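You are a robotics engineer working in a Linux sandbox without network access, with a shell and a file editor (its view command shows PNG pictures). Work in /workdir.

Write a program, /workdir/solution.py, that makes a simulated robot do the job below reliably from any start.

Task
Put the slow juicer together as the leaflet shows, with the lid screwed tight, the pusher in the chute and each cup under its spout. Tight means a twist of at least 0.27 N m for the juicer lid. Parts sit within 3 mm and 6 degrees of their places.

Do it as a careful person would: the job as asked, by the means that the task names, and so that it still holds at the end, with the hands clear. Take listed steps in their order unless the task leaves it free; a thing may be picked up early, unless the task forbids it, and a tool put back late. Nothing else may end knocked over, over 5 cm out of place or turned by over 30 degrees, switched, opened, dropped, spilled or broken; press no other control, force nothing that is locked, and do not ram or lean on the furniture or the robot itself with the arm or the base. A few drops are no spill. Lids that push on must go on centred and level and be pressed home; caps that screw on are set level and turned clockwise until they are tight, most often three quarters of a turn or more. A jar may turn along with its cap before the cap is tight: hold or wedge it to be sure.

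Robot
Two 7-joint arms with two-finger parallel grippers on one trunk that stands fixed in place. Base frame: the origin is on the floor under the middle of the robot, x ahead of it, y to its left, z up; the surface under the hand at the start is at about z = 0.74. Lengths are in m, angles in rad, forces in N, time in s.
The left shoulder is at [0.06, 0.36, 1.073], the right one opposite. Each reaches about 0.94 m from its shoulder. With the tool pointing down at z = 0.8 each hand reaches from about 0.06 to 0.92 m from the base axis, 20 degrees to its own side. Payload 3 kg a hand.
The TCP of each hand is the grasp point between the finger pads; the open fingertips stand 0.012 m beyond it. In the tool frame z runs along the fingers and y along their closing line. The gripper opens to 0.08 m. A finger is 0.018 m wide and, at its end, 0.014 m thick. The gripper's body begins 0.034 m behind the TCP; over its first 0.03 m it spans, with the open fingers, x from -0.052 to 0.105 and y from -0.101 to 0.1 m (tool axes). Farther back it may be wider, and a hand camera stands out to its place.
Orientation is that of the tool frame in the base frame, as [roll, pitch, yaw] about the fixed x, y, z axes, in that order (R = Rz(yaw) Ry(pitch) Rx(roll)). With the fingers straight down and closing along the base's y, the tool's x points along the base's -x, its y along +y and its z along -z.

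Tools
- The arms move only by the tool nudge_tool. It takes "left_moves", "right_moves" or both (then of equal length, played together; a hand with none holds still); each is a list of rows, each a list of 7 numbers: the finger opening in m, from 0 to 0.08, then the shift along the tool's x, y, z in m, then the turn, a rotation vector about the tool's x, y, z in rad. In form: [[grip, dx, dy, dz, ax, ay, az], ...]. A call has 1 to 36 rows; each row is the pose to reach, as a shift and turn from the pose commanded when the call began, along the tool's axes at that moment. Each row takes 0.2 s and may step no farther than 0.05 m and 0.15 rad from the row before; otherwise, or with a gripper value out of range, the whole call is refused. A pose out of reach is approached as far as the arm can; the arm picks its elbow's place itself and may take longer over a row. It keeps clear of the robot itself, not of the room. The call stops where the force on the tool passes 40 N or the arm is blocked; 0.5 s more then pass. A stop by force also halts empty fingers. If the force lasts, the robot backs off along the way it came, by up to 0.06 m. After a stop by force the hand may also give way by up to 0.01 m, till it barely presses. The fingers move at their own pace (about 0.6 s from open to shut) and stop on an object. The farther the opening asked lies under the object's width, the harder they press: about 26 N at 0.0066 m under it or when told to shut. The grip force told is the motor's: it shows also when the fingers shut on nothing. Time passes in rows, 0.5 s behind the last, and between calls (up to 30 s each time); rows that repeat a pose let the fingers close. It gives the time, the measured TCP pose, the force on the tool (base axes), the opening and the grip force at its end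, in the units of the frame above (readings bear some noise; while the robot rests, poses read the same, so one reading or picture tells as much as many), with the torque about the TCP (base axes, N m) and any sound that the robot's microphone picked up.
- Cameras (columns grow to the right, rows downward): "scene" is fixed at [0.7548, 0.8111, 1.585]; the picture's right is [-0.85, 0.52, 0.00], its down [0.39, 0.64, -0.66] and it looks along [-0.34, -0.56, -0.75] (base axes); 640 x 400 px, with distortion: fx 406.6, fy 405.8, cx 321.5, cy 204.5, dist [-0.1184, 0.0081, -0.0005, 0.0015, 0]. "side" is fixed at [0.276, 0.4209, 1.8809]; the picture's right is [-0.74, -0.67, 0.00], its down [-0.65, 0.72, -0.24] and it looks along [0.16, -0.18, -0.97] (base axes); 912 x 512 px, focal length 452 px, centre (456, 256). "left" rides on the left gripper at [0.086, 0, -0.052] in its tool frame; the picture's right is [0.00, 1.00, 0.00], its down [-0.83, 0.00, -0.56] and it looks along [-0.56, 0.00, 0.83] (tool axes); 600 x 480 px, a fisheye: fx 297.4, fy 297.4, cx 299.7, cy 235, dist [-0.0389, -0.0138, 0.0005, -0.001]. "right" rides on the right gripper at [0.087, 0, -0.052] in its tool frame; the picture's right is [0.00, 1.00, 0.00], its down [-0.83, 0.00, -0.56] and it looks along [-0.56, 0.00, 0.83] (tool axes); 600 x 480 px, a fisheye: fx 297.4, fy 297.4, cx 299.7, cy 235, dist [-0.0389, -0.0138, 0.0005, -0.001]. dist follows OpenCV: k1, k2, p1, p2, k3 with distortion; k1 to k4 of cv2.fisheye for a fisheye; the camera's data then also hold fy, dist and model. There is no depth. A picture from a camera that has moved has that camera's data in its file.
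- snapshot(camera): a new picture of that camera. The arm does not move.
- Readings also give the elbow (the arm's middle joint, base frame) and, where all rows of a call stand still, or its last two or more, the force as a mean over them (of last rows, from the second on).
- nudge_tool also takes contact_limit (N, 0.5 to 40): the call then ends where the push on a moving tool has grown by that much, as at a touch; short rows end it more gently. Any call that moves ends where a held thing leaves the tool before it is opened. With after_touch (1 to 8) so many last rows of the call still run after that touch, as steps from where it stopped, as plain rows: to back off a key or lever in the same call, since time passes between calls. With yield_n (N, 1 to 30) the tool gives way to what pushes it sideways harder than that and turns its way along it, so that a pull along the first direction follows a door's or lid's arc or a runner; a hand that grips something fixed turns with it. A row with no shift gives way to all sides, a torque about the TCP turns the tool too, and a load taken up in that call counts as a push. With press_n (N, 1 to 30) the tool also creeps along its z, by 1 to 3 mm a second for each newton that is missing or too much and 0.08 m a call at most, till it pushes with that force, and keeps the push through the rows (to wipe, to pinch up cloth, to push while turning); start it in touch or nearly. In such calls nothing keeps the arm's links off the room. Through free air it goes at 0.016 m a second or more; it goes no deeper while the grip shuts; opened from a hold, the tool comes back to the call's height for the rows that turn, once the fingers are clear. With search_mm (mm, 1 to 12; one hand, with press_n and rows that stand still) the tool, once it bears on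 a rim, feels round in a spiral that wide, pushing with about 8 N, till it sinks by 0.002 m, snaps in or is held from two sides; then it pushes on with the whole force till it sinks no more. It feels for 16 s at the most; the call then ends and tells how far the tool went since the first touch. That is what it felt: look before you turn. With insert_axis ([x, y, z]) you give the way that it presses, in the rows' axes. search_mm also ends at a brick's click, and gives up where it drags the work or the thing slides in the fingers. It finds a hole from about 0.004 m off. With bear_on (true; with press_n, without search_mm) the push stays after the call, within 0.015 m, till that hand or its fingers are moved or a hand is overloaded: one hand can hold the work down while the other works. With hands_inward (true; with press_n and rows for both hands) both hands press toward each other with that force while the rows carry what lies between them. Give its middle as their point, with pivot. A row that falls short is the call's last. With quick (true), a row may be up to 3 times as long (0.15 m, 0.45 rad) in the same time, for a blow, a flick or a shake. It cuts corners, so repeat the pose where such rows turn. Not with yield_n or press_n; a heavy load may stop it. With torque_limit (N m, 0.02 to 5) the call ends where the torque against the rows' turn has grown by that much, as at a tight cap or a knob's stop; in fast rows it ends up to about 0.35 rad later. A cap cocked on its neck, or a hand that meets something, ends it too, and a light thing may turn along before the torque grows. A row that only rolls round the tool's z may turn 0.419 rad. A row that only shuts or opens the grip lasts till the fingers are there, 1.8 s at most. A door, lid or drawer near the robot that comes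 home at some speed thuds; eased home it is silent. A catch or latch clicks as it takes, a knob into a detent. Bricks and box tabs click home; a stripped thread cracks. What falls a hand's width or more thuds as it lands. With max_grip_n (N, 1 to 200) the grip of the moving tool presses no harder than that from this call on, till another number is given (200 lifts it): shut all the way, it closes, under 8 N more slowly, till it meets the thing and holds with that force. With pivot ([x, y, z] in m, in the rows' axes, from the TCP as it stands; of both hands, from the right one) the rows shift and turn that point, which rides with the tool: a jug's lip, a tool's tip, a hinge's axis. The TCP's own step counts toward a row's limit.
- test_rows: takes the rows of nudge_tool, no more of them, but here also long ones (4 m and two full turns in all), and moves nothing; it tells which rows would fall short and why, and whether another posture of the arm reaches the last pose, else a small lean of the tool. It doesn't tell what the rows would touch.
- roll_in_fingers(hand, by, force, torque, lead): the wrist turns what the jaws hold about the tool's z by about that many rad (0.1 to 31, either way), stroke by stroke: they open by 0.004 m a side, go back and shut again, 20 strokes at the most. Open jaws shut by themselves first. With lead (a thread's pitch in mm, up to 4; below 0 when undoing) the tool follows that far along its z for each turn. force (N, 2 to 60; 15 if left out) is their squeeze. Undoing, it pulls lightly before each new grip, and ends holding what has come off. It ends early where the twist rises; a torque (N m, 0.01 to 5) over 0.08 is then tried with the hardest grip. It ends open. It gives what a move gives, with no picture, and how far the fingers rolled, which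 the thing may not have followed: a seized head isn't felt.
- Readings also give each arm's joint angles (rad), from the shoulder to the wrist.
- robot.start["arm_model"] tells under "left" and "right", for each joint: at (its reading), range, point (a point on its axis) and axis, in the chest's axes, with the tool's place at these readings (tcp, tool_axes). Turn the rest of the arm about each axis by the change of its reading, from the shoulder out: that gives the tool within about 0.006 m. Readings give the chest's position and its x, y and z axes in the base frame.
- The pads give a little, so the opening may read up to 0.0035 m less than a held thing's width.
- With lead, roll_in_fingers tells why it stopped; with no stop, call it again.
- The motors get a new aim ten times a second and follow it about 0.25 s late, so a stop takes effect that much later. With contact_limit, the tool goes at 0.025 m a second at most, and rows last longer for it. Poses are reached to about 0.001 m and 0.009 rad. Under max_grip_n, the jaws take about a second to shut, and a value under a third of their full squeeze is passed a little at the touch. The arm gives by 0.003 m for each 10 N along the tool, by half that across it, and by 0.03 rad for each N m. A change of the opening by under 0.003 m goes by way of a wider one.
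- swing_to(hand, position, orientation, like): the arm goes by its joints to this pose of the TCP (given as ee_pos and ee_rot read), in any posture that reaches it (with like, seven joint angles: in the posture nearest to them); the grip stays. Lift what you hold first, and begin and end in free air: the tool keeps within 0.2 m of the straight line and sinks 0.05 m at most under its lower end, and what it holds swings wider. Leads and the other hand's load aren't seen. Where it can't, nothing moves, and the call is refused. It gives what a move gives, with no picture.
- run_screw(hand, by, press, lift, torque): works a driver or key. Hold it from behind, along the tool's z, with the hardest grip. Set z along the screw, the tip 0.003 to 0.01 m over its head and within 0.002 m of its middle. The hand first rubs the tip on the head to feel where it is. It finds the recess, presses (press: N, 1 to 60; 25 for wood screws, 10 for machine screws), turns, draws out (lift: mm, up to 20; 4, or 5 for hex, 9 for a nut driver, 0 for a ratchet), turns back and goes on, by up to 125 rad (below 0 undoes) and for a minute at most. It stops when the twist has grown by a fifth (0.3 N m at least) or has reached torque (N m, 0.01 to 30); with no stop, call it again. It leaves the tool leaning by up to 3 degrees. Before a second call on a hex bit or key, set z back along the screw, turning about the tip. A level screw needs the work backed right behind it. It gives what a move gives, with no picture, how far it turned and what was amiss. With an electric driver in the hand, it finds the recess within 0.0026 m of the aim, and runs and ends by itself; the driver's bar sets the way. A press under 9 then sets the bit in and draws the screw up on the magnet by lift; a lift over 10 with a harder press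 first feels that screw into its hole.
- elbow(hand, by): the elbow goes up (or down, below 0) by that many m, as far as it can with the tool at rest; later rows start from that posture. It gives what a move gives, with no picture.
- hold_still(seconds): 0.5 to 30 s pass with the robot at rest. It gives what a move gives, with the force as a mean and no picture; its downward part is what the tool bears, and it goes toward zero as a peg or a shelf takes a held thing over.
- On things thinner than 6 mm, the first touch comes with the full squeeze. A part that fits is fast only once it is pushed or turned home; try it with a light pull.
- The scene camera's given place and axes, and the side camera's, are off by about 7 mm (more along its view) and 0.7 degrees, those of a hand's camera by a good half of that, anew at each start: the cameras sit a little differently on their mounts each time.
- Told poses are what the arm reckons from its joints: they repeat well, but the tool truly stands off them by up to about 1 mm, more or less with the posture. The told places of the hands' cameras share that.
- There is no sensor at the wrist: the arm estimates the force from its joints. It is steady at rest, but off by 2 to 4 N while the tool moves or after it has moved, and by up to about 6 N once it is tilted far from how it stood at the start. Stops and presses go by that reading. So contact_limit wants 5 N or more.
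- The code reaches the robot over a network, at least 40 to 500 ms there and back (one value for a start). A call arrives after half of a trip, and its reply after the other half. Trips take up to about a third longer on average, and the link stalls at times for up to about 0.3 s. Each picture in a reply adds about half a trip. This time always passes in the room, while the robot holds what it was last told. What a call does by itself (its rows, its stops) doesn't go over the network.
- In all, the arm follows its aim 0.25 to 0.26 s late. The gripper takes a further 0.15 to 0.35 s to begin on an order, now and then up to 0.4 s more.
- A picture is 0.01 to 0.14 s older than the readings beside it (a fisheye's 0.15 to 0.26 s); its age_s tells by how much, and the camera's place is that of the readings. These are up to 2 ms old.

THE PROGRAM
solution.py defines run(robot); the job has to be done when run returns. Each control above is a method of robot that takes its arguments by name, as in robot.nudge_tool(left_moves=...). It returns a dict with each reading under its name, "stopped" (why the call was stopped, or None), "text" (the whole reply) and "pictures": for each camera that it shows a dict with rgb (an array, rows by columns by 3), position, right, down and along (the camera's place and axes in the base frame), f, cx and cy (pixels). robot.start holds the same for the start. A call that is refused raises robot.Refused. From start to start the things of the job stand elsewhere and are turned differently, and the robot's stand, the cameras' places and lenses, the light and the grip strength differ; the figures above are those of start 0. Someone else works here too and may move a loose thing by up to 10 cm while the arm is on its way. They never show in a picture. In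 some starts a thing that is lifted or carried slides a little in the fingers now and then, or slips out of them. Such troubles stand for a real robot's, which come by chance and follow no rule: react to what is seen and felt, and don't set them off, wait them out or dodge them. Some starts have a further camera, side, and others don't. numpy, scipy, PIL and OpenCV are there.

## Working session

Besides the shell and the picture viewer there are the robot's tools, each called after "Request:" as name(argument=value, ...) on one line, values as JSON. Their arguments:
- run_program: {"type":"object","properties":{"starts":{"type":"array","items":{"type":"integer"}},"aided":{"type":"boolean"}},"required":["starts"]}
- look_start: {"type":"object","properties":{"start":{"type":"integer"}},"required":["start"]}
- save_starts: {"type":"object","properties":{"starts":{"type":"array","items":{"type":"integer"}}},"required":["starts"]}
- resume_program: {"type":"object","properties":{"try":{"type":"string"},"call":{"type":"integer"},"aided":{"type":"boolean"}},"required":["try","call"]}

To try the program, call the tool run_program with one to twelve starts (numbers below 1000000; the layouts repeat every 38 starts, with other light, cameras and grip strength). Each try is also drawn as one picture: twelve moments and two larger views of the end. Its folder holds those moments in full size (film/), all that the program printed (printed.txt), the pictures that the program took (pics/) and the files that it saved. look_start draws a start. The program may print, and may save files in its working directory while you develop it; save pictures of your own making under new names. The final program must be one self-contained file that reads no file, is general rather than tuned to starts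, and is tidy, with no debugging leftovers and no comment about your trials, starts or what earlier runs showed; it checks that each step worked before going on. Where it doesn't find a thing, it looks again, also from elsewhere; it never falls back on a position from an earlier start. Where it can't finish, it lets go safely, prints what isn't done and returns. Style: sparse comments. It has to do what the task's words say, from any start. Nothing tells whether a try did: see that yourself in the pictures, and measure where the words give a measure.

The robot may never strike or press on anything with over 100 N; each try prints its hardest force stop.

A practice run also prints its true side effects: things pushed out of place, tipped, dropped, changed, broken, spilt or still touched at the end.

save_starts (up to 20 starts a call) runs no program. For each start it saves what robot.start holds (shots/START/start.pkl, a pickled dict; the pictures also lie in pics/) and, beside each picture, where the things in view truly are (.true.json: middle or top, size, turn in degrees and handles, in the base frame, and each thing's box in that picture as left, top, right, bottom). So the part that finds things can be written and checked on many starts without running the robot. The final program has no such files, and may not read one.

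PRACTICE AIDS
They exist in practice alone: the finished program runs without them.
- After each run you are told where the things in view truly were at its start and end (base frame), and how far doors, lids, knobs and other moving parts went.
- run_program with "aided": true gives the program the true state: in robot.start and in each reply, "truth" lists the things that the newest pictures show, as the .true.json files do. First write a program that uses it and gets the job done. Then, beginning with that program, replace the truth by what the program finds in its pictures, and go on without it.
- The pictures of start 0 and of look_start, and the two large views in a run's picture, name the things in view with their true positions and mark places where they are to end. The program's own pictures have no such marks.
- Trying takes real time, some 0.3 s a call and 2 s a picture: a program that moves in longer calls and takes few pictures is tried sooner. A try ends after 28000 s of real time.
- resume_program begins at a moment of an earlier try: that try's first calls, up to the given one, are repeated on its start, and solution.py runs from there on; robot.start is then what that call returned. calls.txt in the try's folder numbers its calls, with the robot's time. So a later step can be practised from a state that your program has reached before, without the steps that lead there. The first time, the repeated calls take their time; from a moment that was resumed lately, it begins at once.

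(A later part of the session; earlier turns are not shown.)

View /workdir/v/a.png

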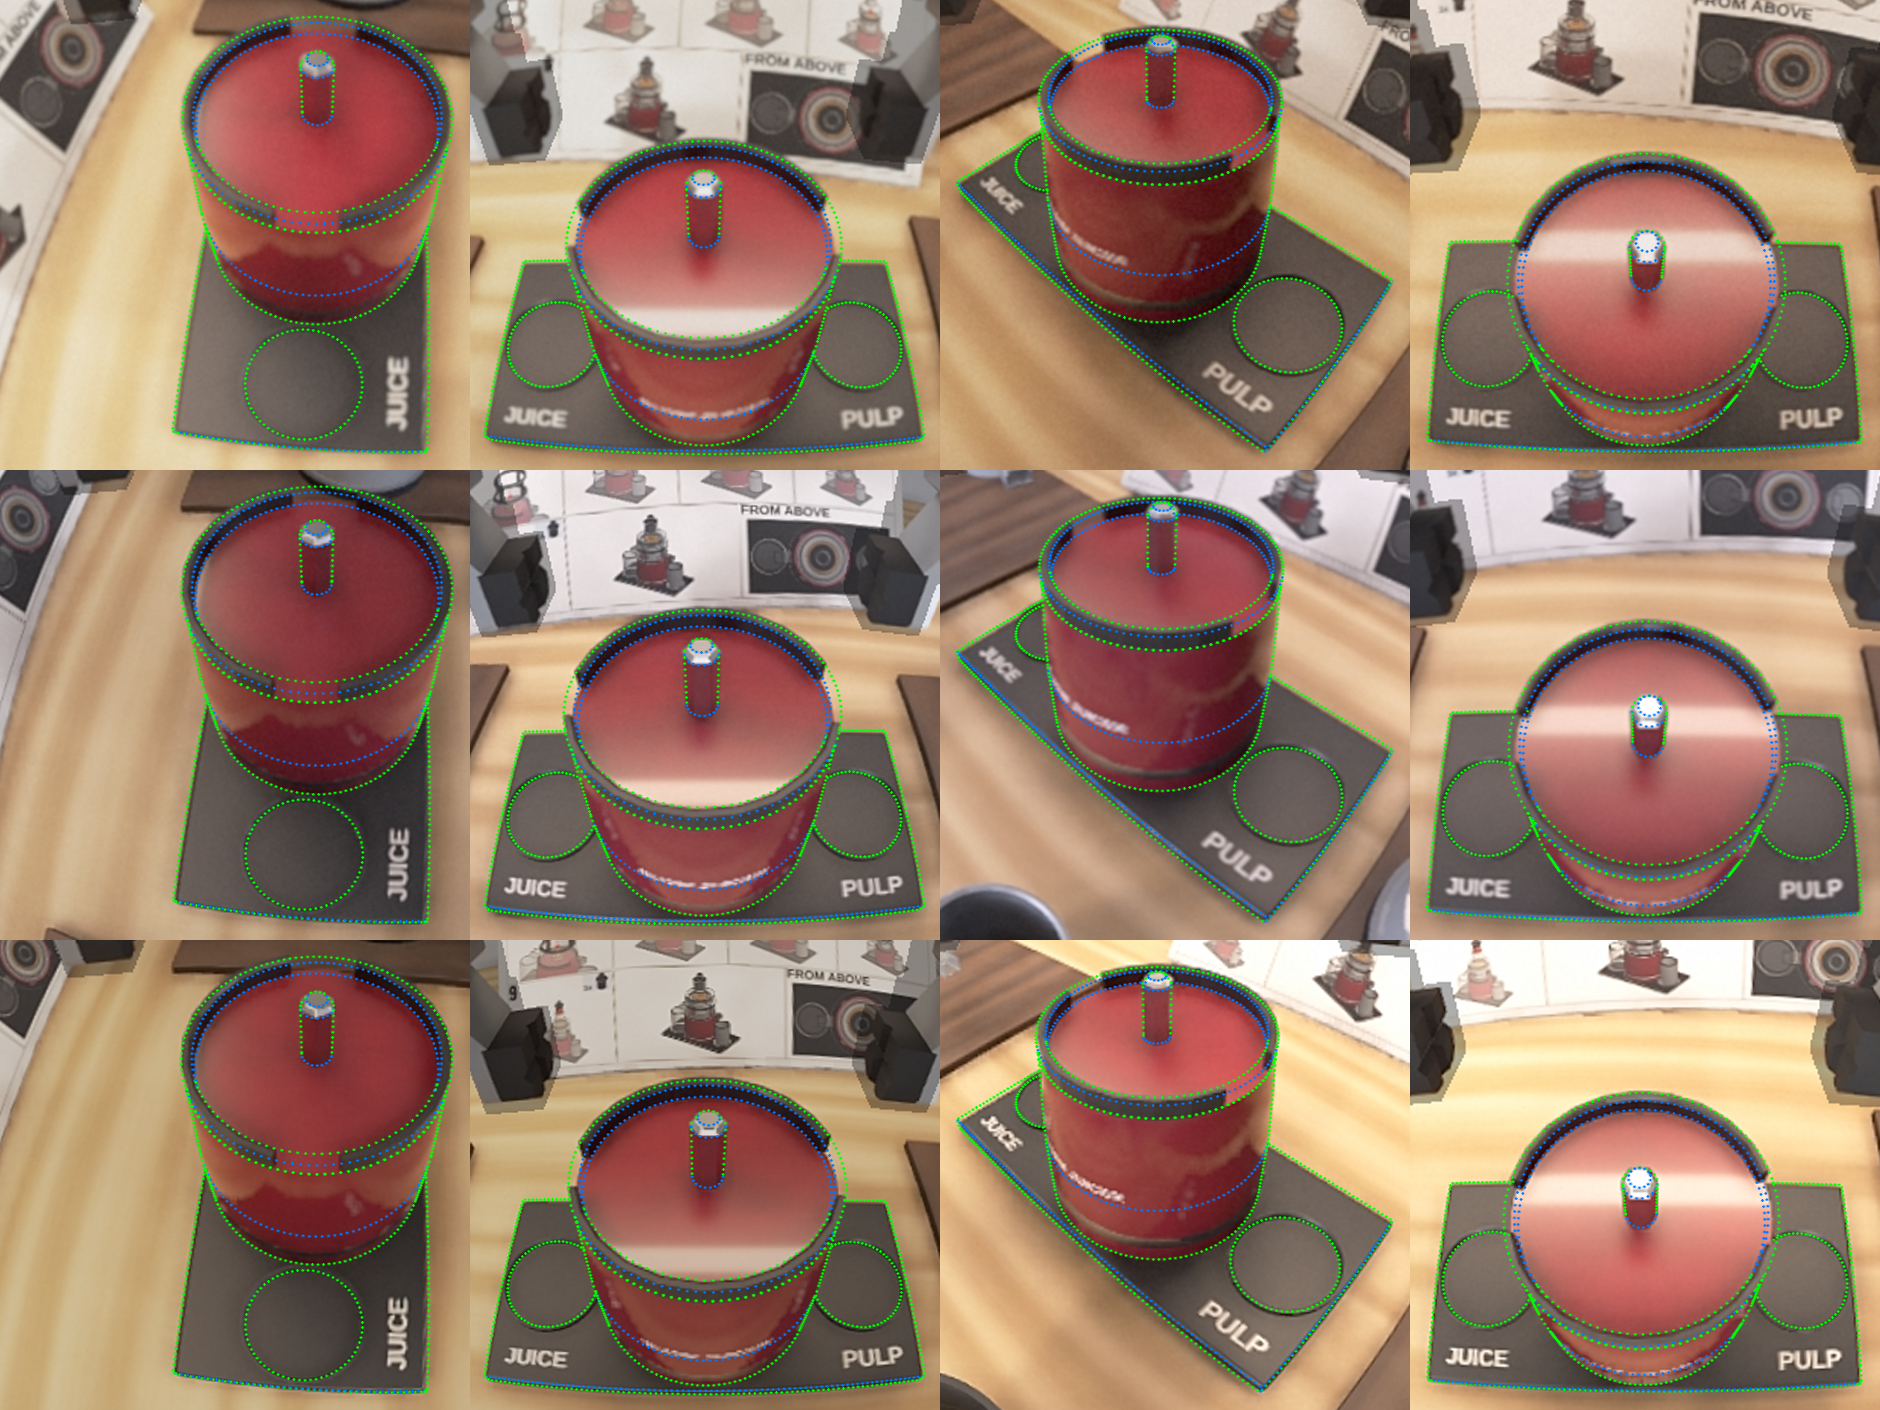

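```bash
cd /workdir; ls; ls dev src runs; wc -l src/* dev/*; cat src/a_head.py src/b_shape.py src/c_view.py
```

```text
dev
pics
runs
shots
solution.py
src
start0
v
dev:
ba.py
cal1.py
e1.py
e2.py
e3.py
e4.py
e5.py
e5h.py
e6.py
eyes003.pkl
fit0.py
geo.py
h1.py
lib0.py
mont.py
s1.py
shape1.pkl
shape1.py
t_cal.py
util.py

runs:
002_start0
003_start0
004_start0
004_start1
004_start10
004_start13
004_start3
004_start6
004_start8
004_start9
005_start12
006_start12
007_start12

src:
a_head.py
b_shape.py
c_view.py
   76 src/a_head.py
   73 src/b_shape.py
  140 src/c_view.py
   42 dev/ba.py
   32 dev/cal1.py
   18 dev/e1.py
   29 dev/e2.py
   30 dev/e3.py
   43 dev/e4.py
   21 dev/e5.py
   30 dev/e5h.py
   14 dev/e6.py
    0 dev/eyes003.pkl
   44 dev/fit0.py
   33 dev/geo.py
    7 dev/h1.py
   42 dev/lib0.py
   17 dev/mont.py
   11 dev/s1.py
    2 dev/shape1.pkl
   84 dev/shape1.py
   19 dev/t_cal.py
   28 dev/util.py
  835 total
"""Assembles the slow juicer: cups, bowl, seal, cage, sieve, auger, lid, pusher.

The hand cameras find each part by fitting its outline; the same fit measures how a part lies in the fingers.
"""
import cv2
import numpy as np
from scipy.spatial.transform import Rotation

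MM = 0.001
TABLE = 0.74
BOARD = 0.011
UP = np.array([0.0, 0.0, 1.0])
DOWN = np.diag([-1.0, 1.0, -1.0])


# ---------------------------------------------------------------- geometry

def turn(vector):
    return cv2.Rodrigues(np.array(vector, float))[0]


def turn_of(R):
    return Rotation.from_matrix(R).as_rotvec()


def unit(v):
    return v / (np.linalg.norm(v, axis=-1, keepdims=True) + 1e-12)


def wrap(angle, period=2 * np.pi):
    return (angle + period / 2) % period - period / 2


def frame(p=(0, 0, 0), R=np.eye(3)):
    T = np.eye(4)
    T[:3, :3], T[:3, 3] = R, p
    return T


def inverse(T):
    return frame(-T[:3, :3].T @ T[:3, 3], T[:3, :3].T)


def apply(T, points):
    return points @ T[:3, :3].T + T[:3, 3]


def spin(angle):
    return frame(R=turn([0, 0, angle]))


def raised(T, height):
    return frame(T[:3, 3] + UP * height, T[:3, :3])


def along(T, distance):
    return frame(T[:3, 3] + T[:3, 2] * distance, T[:3, :3])


def tilt_of(T):
    return np.arccos(np.clip(T[2, 2], -1, 1))


def pointing(yaw, pitch=0.0):
    return turn([0, 0, yaw]) @ turn([0, -pitch, 0]) @ DOWN


def between(A, B, t):
    R = A[:3, :3] @ turn(t * turn_of(A[:3, :3].T @ B[:3, :3]))
    return frame(A[:3, 3] + t * (B[:3, 3] - A[:3, 3]), R)


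def box_corners(box):
    return np.array(np.meshgrid(*np.reshape(box, (3, 2)))).reshape(3, -1).T


# ---------------------------------------------------------------- shapes

class Shape:
    """Turned profiles [(r, z), ...] and boxes (x0, x1, y0, y1, z0, z1), in mm, standing on z = 0."""

    def __init__(self, profiles=(), boxes=(), rings=(), clear=False, pitch=3.0):
        self.profiles = [np.array(p, float) * MM for p in profiles]
        self.boxes = [np.reshape(b, (3, 2)) * MM for b in boxes]
        self.clear, self.pitch = clear, pitch * MM
        self.radius = max([p[:, 0].max() for p in self.profiles], default=0.0)
        self.height = max([p[:, 1].max() for p in self.profiles] + [b[2, 1] for b in self.boxes])
        self.middle = UP * self.height / 2
        self.walls, creases = [], []
        filled = np.zeros((640, 320), np.uint8)
        for p in self.profiles:
            cv2.fillPoly(filled, [np.int32(np.round(p * 2000 + [0, 160]))], 1)
            step = np.roll(p, -1, 0) - p
            normals = unit(np.c_[step[:, 1], -step[:, 0]])
            for k in np.flatnonzero(p[:, 0] > 0):
                self.walls.append((p[k], step[k], normals[k]))
                creases.append(self._circle(*p[k], normals[k - 1], normals[k]))
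        for y, r, z in rings:
            creases.append(self._circle(r * MM, z * MM, [0, 1], [0, -1]) + np.r_[0, y * MM, np.zeros(10)])
        creases += [line for box in self.boxes for line in self._box_lines(box)]
        self.creases = np.vstack(creases)
        outside, inside = (cv2.distanceTransform(m, cv2.DIST_L2, 5) for m in (1 - filled, filled))
        self.field = np.minimum(outside - inside, 400) / 2000

    def _circle(self, r, z, first, second):
        a = np.linspace(0, 2 * np.pi, int(2 * np.pi * r / self.pitch) + 6, endpoint=False)[:, None]
        out = np.hstack([np.cos(a), np.sin(a), 0 * a])
        return np.hstack([out * r + UP * z, np.cross(UP, out)] + [out * n[0] + UP * n[1] for n in (first, second)])

    def _box_lines(self, box):
        for k in range(3):
            i, j = (k + 1) % 3, (k + 2) % 3
            for a, b in ((0, 0), (0, 1), (1, 0), (1, 1)):
                line = np.zeros((max(1, int(np.ptp(box[k]) / self.pitch)), 12))
                line[:, k] = box[k, 0] + np.ptp(box[k]) * (np.arange(len(line)) + 0.5) / len(line)
                line[:, [i, j, 3 + k, 6 + i, 9 + j]] = box[i, a], box[j, b], 1, 2 * a - 1, 2 * b - 1
                yield line

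    def distance(self, points):
        r, z = np.hypot(points[..., 0], points[..., 1]), points[..., 2]
        d = self.field[np.clip(z * 2000 + 160.5, 0, 639).astype(int), np.minimum(r * 2000 + 0.5, 319).astype(int)]
        for box in self.boxes:
            over = np.maximum(box[:, 0] - points, points - box[:, 1])
            d = np.minimum(d, np.linalg.norm(np.maximum(over, 0), axis=-1) + np.minimum(over.max(-1), 0))
        return d

    def outline(self, eye):
        """Points, tangents and weights of the edges that show from this place."""
        points, tangents, first, second = np.split(self.creases, 4, 1)
        facing = [((eye - points) * n).sum(1) > 0 for n in (first, second)]
        weights = np.where(facing[0] != facing[1], 1.0, 0.35 * (facing[0] | self.clear))
        for start, step, (nr, nz) in self.walls:
            count = int(np.linalg.norm(step) / self.pitch)
            cos = (nr * start[0] + nz * (start[1] - eye[2])) / (nr * np.hypot(*eye[:2]) + 1e-12)
            for side in (-1, 1) if count and abs(cos) < 0.97 else ():
                a = np.arctan2(eye[1], eye[0]) + side * np.arccos(cos)
                plane = np.array([[np.cos(a), np.sin(a), 0], UP])
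                line = (start + step * (np.arange(count)[:, None] + 0.5) / count) @ plane
                points, weights = np.vstack([points, line]), np.r_[weights, np.ones(count)]
                tangents = np.vstack([tangents, np.tile(unit(step @ plane), (count, 1))])
        points, tangents, weights = (v[weights > 0] for v in (points, tangents, weights))
        if self.clear:
            return points, tangents, weights
        reach = 0.002 * 1.14 ** np.arange(34)
        sight = points[:, None] + unit(eye - points)[:, None] * reach[:, None]
        shows = self.distance(sight).min(1) > -0.0007
        return points[shows], tangents[shows], weights[shows]


# ---------------------------------------------------------------- pictures

def finger_boxes(opening):
    for side in (-1, 1):
        for x, y0, y1, z0, z1 in ((9, 0, 14, -5, 12), (10, 7, 20, -14, -5), (10.5, 9, 26, -34, -14)):
            y = sorted(side * (opening / 2 + v * MM) for v in (y0, y1))
            yield np.array([-x * MM, x * MM, *y, z0 * MM, z1 * MM])


class View:
    """A hand camera's picture. The mount is the camera's true pose in its told frame."""

    def __init__(self, picture, tool, opening, mount):
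        self.told = frame(picture['position'], np.array([picture[k] for k in ('right', 'down', 'along')]).T)
        self.f, self.centre = picture['f'], np.array([picture['cx'], picture['cy']])
        self.lens, self.tool, self.opening = picture['dist'], tool, opening
        rgb = cv2.GaussianBlur(np.float32(picture['rgb']), (0, 0), 0.7)
        self.colour = np.log(rgb + 12)
        level = cv2.GaussianBlur(rgb, (0, 0), 3) + 30
        mix = np.float32([[1 / 3, 1 / 3, 1 / 3], [1, 0, -1], [0.5, -1, 0.5]]).T
        self.slopes = [cv2.Scharr(rgb, -1, *d) / (32 * level) @ mix for d in ((1, 0), (0, 1))]
        self.lit = np.zeros(rgb.shape[:2], np.uint8)
        cv2.circle(self.lit, np.int32(self.centre), int(self.f * 0.98), 1, -1)
        self.noise = 0.012 + 1.2 * np.median(np.linalg.norm(self.slopes[0], axis=2)[self.lit > 0])
        self.mount(mount)

    def mount(self, mount):
        self.pose = self.told @ mount
        self.place, self.inward = self.pose[:3, 3], inverse(self.pose)
        hand = np.zeros_like(self.lit)
        for box in finger_boxes(self.opening):
            cv2.fillConvexPoly(hand, cv2.convexHull(np.int32(self.project(apply(self.tool, box_corners(box))))), 1)
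        body = np.linspace([-0.02, -0.104, -0.034], [-0.02, 0.104, -0.034], 20)
        edge = self.project(apply(self.tool, body))
        cv2.fillPoly(hand, [np.int32(np.vstack([edge, edge[[-1, 0]] + [0, 999]]))], 1)
        free = self.lit & (1 - hand)
        self.free = cv2.erode(free, np.ones((5, 5), np.uint8), borderValue=0, borderType=cv2.BORDER_CONSTANT)

    def project(self, points):
        q = apply(self.inward, points)
        r = np.hypot(q[..., 0], q[..., 1]) + 1e-9
        a = np.arctan2(r, q[..., 2])
        k, s = self.lens, np.minimum(a * a, 1.7)
        return self.centre + q[..., :2] * (self.f * a * (1 + s * (k[0] + s * (k[1] + s * (k[2] + s * k[3])))) / r)[..., None]

    def pick(self, image, uv):
        u, v = (np.clip(uv[..., k] + 0.5, 0, image.shape[1 - k] - 1).astype(int) for k in (0, 1))
        return image[v, u]

    def sees(self, points):
        return self.pick(self.free, self.project(points)) > 0

    def edges(self, shape, pose):
        points, tangents, weights = shape.outline(apply(inverse(pose), self.place))
        keep = self.sees(apply(pose, points))
        return points[keep], tangents[keep], weights[keep]

    def match(self, points, tangents, spread):
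        """For each edge point: the way across it (pixels per metre), the offset of the picture's edge, and its support."""
        ray = points - self.place
        across, scale = unit(np.cross(ray, tangents)), self.f / np.linalg.norm(ray, axis=1, keepdims=True)
        uv, shifted, ahead = self.project(np.stack([points, points + across / scale, points + tangents * 1e-4]))
        t = unit(ahead - uv)
        n = np.c_[-t[:, 1], t[:, 0]]
        n *= ((shifted - uv) * n).sum(1, keepdims=True)
        step = max(0.5, spread / 5)
        s = np.arange(-13, 14) * step
        line = np.float32(uv[:, None] + s[:, None] * n[:, None])
        gx, gy = (cv2.remap(g, line[..., 0], line[..., 1], cv2.INTER_LINEAR) for g in self.slopes)
        tx, ty = np.float32(t.T[:, :, None, None])
        strong, stray = np.linalg.norm(gy * tx - gx * ty, axis=2), np.linalg.norm(gx * tx + gy * ty, axis=2)
        a, b, c = strong[:, :-2], strong[:, 1:-1], strong[:, 2:]
        offset = s[1:-1] + step * 0.5 * (a - c) / np.minimum(a - 2 * b + c, -1e-9)
        power = (np.maximum(b - 1.5 * stray[:, 1:-1], 0) * ((b >= a) & (b > c))) ** 2
        offset = np.where(power > 0, offset, 0)
        weight = power / (power + self.noise ** 2) * np.exp(-0.5 * (offset / spread) ** 2)
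        return across * scale, (weight * offset).sum(1) / (weight.sum(1) + 1e-9), weight.max(1)


def nudged(T, step):
    return frame(T[:3, 3] + step[:3], turn(step[3:]) @ T[:3, :3])


def normal_equations(view, edges, pose, spread, pivots):
    points, tangents, weights = edges
    points = apply(pose, points)
    across, offset, support = view.match(points, tangents @ pose[:3, :3].T, spread)
    J = np.hstack([np.hstack([across, np.cross(points - pivot, across)]) for pivot in pivots])
    weighted = J * (weights * support / (support + 0.15) / (4 + spread ** 2))[:, None]
    return weighted.T @ J, weighted.T @ offset


def fit(shape, pose, views, spreads=(5, 4, 3, 2, 1.5, 1, 1), freedom=(0.02,) * 3 + (0.3,) * 3, axes=np.eye(3)):
    """Moves the shape onto the pictures' edges; freedom says how far it may shift and turn along the axes."""
    basis = np.kron(np.eye(2), axes)
    stiffness = basis @ np.diag(np.array(freedom) ** -2.0) @ basis.T
    centred, gone = pose @ frame(shape.middle), np.zeros(6)
    for k, spread in enumerate(spreads):
        if k % 3 == 0:
            edges = [view.edges(shape, pose) for view in views]
        H, b = stiffness.copy(), -stiffness @ gone
        for view, e in zip(views, edges):
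            if len(e[0]):
                dH, db = normal_equations(view, e, pose, spread, [centred[:3, 3]])
                H, b = H + dH, b + db
        step = 1.3 * np.linalg.solve(H, b)
        centred, gone = nudged(centred, step), gone + step
        pose = centred @ frame(-shape.middle)
    return pose


def support(shape, pose, views):
    """The share of the shape's edges that the pictures confirm."""
    found, total = 0.0, 8.0
    for view in views:
        points, tangents, weights = view.edges(shape, pose)
        if len(points):
            found += weights @ view.match(apply(pose, points), tangents @ pose[:3, :3].T, 1.0)[2]
            total += weights.sum()
    return found / total


def calibrate(shape, pose, views, spreads=(8, 8, 7, 6, 5, 4, 4, 3, 3, 2, 2, 1.5, 1.5, 1, 1, 1, 0.8, 0.8)):
    """Finds the camera's mount and the pose of a standing shape together."""
    stiffness = np.diag(np.array([0.02, 0.02, 0.0004, 0.001, 0.001, 0.1] + [0.005] * 3 + [0.008] * 3) ** -2.0)
    mount, gone = np.eye(4), np.zeros(12)
    for spread in spreads:
        H, b = stiffness.copy(), -stiffness @ gone
        for view in views:
            view.mount(mount)
            dH, db = normal_equations(view, view.edges(shape, pose), pose, spread, [pose[:3, 3], view.place])
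            basis = np.kron(np.diag([1, 1, 0, 0]), np.eye(3)) - np.kron(np.diag([0, 0, 1, 1]), view.told[:3, :3])
            H, b = H + basis.T @ dH @ basis, b + basis.T @ db
        step = 1.3 * np.linalg.solve(H, b)
        pose, mount, gone = nudged(pose, step[:6]), nudged(mount, step[6:]), gone + step
    for view in views:
        view.mount(mount)
    return pose, mount
```

```bash
cd /workdir; cat dev/util.py dev/t_cal.py dev/geo.py dev/lib0.py dev/e5h.py dev/mont.py dev/s1.py
```

```text
import sys, glob, pickle, json, time
sys.path.insert(0,'/workdir/dev')
from geo import load, runpics
from mont import mont
def src(*names):
    return '\n'.join(open(f).read() for n in names for f in sorted(glob.glob(f'/workdir/src/{n}*.py')))
exec(src('a','b','c'))
# camera in the tool frame, from the start readings
def cam_in_tool(side,start):
    s=pickle.load(open(f'/workdir/shots/{start}/start.pkl','rb')); p=s['pictures'][side]
    T=frame(s[side+'_ee_pos'],Rotation.from_euler('xyz',s[side+'_ee_rot']).as_matrix())
    return inverse(T)@frame(p['position'],np.array([p[k] for k in ('right','down','along')]).T)
def mkview(pic,start,opening=0.08,mount=np.eye(4)):
    side='left' if 'left' in pic['file'] else 'right'
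    told=frame(pic['position'],np.array([pic[k] for k in ('right','down','along')]).T)
    v=View(pic,told@inverse(cam_in_tool(side,start)),opening,mount); v.pic=pic; v.side=side
    return v
def overlay(v,items,size=470,pad=10,whole=False):
    es=[(v.project(apply(T,e[0])),e[2]) for S,T in items for e in [v.edges(S,T)]]
    uv=np.vstack([e[0] for e in es]); w=np.concatenate([e[1] for e in es])
    if whole or len(uv)==0: lo=np.zeros(2); k=size/600; sz=(size,int(size*0.8))
    else: lo=uv.min(0)-pad; k=size/(uv.max(0)+pad-lo).max(); sz=(size,size)
    rgb=np.float32(v.pic['rgb'])*(0.6+0.4*v.free[...,None])
    im=cv2.warpAffine(rgb,np.array([[k,0,-k*lo[0]],[0,k,-k*lo[1]]]),sz,flags=cv2.INTER_CUBIC); im=(255*(np.clip(im,0,255)/255.)**0.75).astype(np.uint8)[:,:,::-1].copy()
    for u,ww in zip((uv-lo)*k,w): cv2.circle(im,(int(round(u[0]*8)),int(round(u[1]*8))),6,(0,255,0) if ww>0.5 else (255,120,0),-1,cv2.LINE_AA,3)
    return np.ascontiguousarray(im[::-1,::-1])
def vec(T): return np.round(np.r_[T[:3,3],turn_of(T[:3,:3])]*1000,1)
np.set_printoptions(suppress=True,linewidth=200,precision=3)
from util import *
def base(p): return Shape([[(0,p['pz']),(p['B'],p['pz']),(p['B2'],p['m']),(p['T0'],p['a']),(p['T'],p['a']),(p['T'],p['b']),(p['t'],p['b']),(p['t'],p['a']),(p['s'],p['a']),(p['s'],p['sz']),(p['s2'],137),(0,137)]],[(-p['px'],p['px'],-p['py'],p['py'],0,p['pz'])],[(s*p['cy'],p['cr'],p['cz']) for s in (-1,1)])
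p0=dict(pz=8,B=61,B2=60,m=50,T0=55.9,T=56,t=51.5,a=105,b=112,s=6.3,sz=133,s2=4,px=64,py=128,cy=94,cr=29.7,cz=8)
def sets():
    out=[]
    for st in (0,1,6,9,10,13):
        P=runpics(f'runs/004_start{st}'); T={t['name']:t for t in pickle.load(open(f'runs/004_start{st}/truth.pkl','rb'))}
        b=np.array([*T['slow juicer base']['centre'][:2],0.74])
        for side in ('left','right'):
            V=[mkview(p,st) for p in P if side in p['file']][:9]
            out.append((st,side,b,V,T))
    return out
if __name__=='__main__':
    S=base(p0); ims=[]
    for st,side,b,V,T in sets():
        t=time.time(); pose,mount=calibrate(S,frame(b),V[2:])
        print(st,side,vec(frame(-b)@pose),vec(mount),'%.2f'%support(S,pose,V[2:]),'noise %.3f'%V[4].noise,'%.1fs'%(time.time()-t))
        if st in (0,6,10): ims+=[overlay(V[k],[(S,pose)]) for k in ((3,6) if side=='left' else (4,5))]
    mont(ims,4,'v/a.png')
import numpy as np, cv2, json, glob, pickle
def load(f):
    d=json.load(open(f[:-4]+'.json'))
    for k in ('position','right','down','along','dist'):
        if k in d: d[k]=np.array(d[k],float)
    d['rgb']=cv2.imread(f)[:,:,::-1].copy(); d['file']=f
    return d
def runpics(run):
    return [load(f) for f in sorted(glob.glob(f'{run}/pics/*.png')) if not f.split('/')[-1].startswith('000')]
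def project(c,P):
    P=np.asarray(P,float); Q=(P-c['position'])@np.array([c['right'],c['down'],c['along']]).T
    x,y,z=Q[...,0],Q[...,1],Q[...,2]
    if c.get('model')=='fisheye':
        r=np.hypot(x,y)+1e-12; t=np.arctan2(r,z); k=c['dist']; t2=t*t
        s=t*(1+t2*(k[0]+t2*(k[1]+t2*(k[2]+t2*k[3]))))/r
        x,y=x*s,y*s
    else:
        x,y=x/z,y/z
        if 'dist' in c:
            k1,k2,p1,p2,k3=c['dist']; r2=x*x+y*y; s=1+r2*(k1+r2*(k2+r2*k3))
            x,y=x*s+2*p1*x*y+p2*(r2+2*x*x),y*s+p1*(r2+2*y*y)+2*p2*x*y
    return np.stack([c['cx']+c['f']*x,c['cy']+c.get('fy',c['f'])*y],-1)
def virt(c,target,half=0.075,n=450):
    """pinhole view toward the target with z up"""
    a=np.array(target)-c['position']; D=np.linalg.norm(a); a/=D
    r=np.cross(a,[0,0,1.0])
    if np.linalg.norm(r)<0.3: r=-c['right']-a*(-c['right']@a)
    r/=np.linalg.norm(r); d=np.cross(a,r)
    g=(np.arange(n)-(n-1)/2)*2*half/n
    P=np.array(target)+g[None,:,None]*r+g[:,None,None]*d
    uv=project(c,P).astype(np.float32)
    im=cv2.remap(c['rgb'],uv[...,0],uv[...,1],cv2.INTER_CUBIC)
    return dict(position=c['position'],right=r,down=d,along=a,f=D*n/2/half,cx=(n-1)/2,cy=(n-1)/2,rgb=im)
import numpy as np, cv2, pickle, time
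from scipy.spatial.transform import Rotation as Rot

def rpy(v): return Rot.from_euler('xyz', v).as_matrix()
def rotv(v): return Rot.from_rotvec(v).as_matrix()
def logr(R): return Rot.from_matrix(R).as_rotvec()
DOWN = np.diag([-1.0, 1.0, -1.0])
def down(yaw=0.0, pitch=0.0): return rotv([0, 0, yaw]) @ rotv([0, -pitch, 0]) @ DOWN
CAM_P = np.array([0.0865, 0, -0.052])
CAM_A = np.array([-0.562, 0, 0.827])

class Arm:
    def __init__(s, robot, name):
        s.robot, s.name = robot, name
        s.take(robot.start); s.sync(); s.grip = 0.08
    def take(s, r):
        n = s.name
        s.r = r
        s.pos = np.array(r[n + '_ee_pos']); s.rot = rpy(r[n + '_ee_rot'])
        s.force = np.array(r[n + '_ft_force']); s.torque = np.array(r[n + '_ft_torque'])
        s.width = r[n + '_gripper_width']; s.q = np.array(r[n + '_joint angles'])
    def sync(s): s.p, s.R = s.pos.copy(), s.rot.copy()
    def move(s, p=None, R=None, grip=None, step=0.04, turn=0.13, hold=0, **kw):
        p = s.p if p is None else np.array(p, float); R = s.R if R is None else R
        if grip is not None: s.grip = grip
        while True:
            d = s.R.T @ (p - s.p); w = logr(s.R.T @ R)
            n = max(1, int(np.ceil(max(np.linalg.norm(d) / step, np.linalg.norm(w) / turn))))
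            m = min(n, 36 - hold)
            rows = [[s.grip, *(d * k / n), *(w * k / n)] for k in range(1, m + 1)]
            rows += [rows[-1]] * (hold if m == n else 0)
            r = s.robot.nudge_tool(**{s.name + '_moves': [[float(x) for x in q] for q in rows]}, **kw)
            s.take(r)
            if r['stopped']:
                s.sync(); return r
            s.p, s.R = s.p + s.R @ d * m / n, s.R @ rotv(w * m / n)
            if np.linalg.norm(s.p - s.pos) > 0.006 and not kw:
                print('short', np.round(s.p - s.pos, 3), s.name); s.sync(); return r
            if m == n: return r
    def look_at(s, target, dist, yaw=0.0, pitch=0.0):
        R = down(yaw, pitch)
        return s.move(np.array(target) - R @ (CAM_A * dist + CAM_P), R)
LOG = open('log.txt', 'w')
def setup(robot, bb):
    global L, R, b, rob
    rob = robot; L, R = Arm(robot, 'left'), Arm(robot, 'right'); b = np.array(bb)
def log(A, s):
    x = ' '.join(l for l in A.r['text'].split('\n') if not l.startswith(('left', 'right', 'chest', 'clock')))
    print(s, np.round((A.pos - b) * 1000, 1).tolist(), 'yaw %.3f' % np.arctan2(-A.rot[1, 0], -A.rot[0, 0]), 'F', A.force, 'T', A.torque, 'w', A.width, x[:200], file=LOG, flush=True)
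def truth(A, name):
    r = rob.snapshot(camera=A.name)
    for t in r['truth']:
        if t['name'] == name:
            print('   truth', name, np.round((np.array(t['centre']) - b) * 1000), t['yaw'], t['tilt'], np.round((np.array(t['foot_top_z']) - 0.74) * 1000), file=LOG, flush=True)
            return t
def park(A): A.move([A.p[0], A.p[1], 1.05]); A.move([0.45, b[1] + (0.35 if A is L else -0.35), 1.05], down())
def fetch(A, name, c, zg, off, opening, y0, y1, dest, zh):
    c = np.array(c)
    p = c + [0, 0, zg] + down(y0)[:, 1] * off
    A.move([p[0], p[1], 1.0], down(y0), grip=opening)
    A.move(p + [0, 0, 0.03]); A.move(p, step=0.01)
    A.move(grip=0.0, hold=2)
    A.move([p[0], p[1], zh + zg + 0.76])
    q = b + dest + [0, 0, zg] + down(y1)[:, 1] * off
    A.move([q[0], q[1], zh + zg + 0.76], down(y1))
    A.move([q[0], q[1], max(zh + zg + 0.745, q[2] + 0.01)], hold=1); t = truth(A, name)
    q[:2] = A.p[:2] + b[:2] - t['centre'][:2]
    A.move([q[0], q[1], A.p[2]])
    return q
def letgo(A, name, opening):
    A.move(grip=opening, hold=2); A.move(A.p + [0, 0, 0.06], step=0.015); truth(A, name)
    A.move([A.p[0], A.p[1], 1.05])
import sys, cv2, numpy as np
def mont(ims, cols, out, scale=1.0):
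    h=max(i.shape[0] for i in ims); w=max(i.shape[1] for i in ims)
    rows=(len(ims)+cols-1)//cols
    M=np.zeros((rows*h,cols*w,3),np.uint8)
    for k,i in enumerate(ims): M[k//cols*h:k//cols*h+i.shape[0],k%cols*w:k%cols*w+i.shape[1]]=i
    if scale!=1: M=cv2.resize(M,None,fx=scale,fy=scale,interpolation=cv2.INTER_CUBIC if scale>1 else cv2.INTER_AREA)
    cv2.imwrite(out,M)
if __name__=='__main__':
    out,cols,scale=sys.argv[1],int(sys.argv[2]),float(sys.argv[3])
    ims=[]
    for f in sys.argv[4:]:
        i=cv2.imread(f)
        if 'left' in f or 'right' in f: i=np.ascontiguousarray(i[::-1,::-1])
        cv2.putText(i,f.split('/')[-1],(5,15),0,0.5,(0,255,0),1)
        ims.append(i)
    mont(ims,cols,out,scale)
import sys; sys.path.insert(0,'dev')
from geo import *; from mont import mont
P=runpics('runs/003_start0')
G={'bowl':([0.587,0.519,0.777],range(0,7),0.095),'cage':([0.397,0.506,0.782],range(7,10),0.07),'sieve':([0.401,0.344,0.789],range(10,13),0.07),'jcup':([0.412,0.205,0.779],range(13,16),0.06),
'base':([0.565,0.1,0.845],range(16,22),0.1),'lid':([0.544,-0.14,0.804],range(22,26),0.08),'seal':([0.597,-0.292,0.756],range(26,28),0.03),'auger':([0.689,-0.273,0.782],range(28,32),0.06),'pusher':([0.365,-0.332,0.774],range(32,35),0.05),'pcup':([0.461,-0.335,0.784],range(35,37),0.06)}
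if __name__=='__main__':
    ims=[]
    for n in sys.argv[2:]:
        c,idx,h=G[n]
        ims+=[virt(P[i],c,h,480)['rgb'][:,:,::-1] for i in idx]
    mont(ims,4 if len(ims)>6 else 3,sys.argv[1])
```

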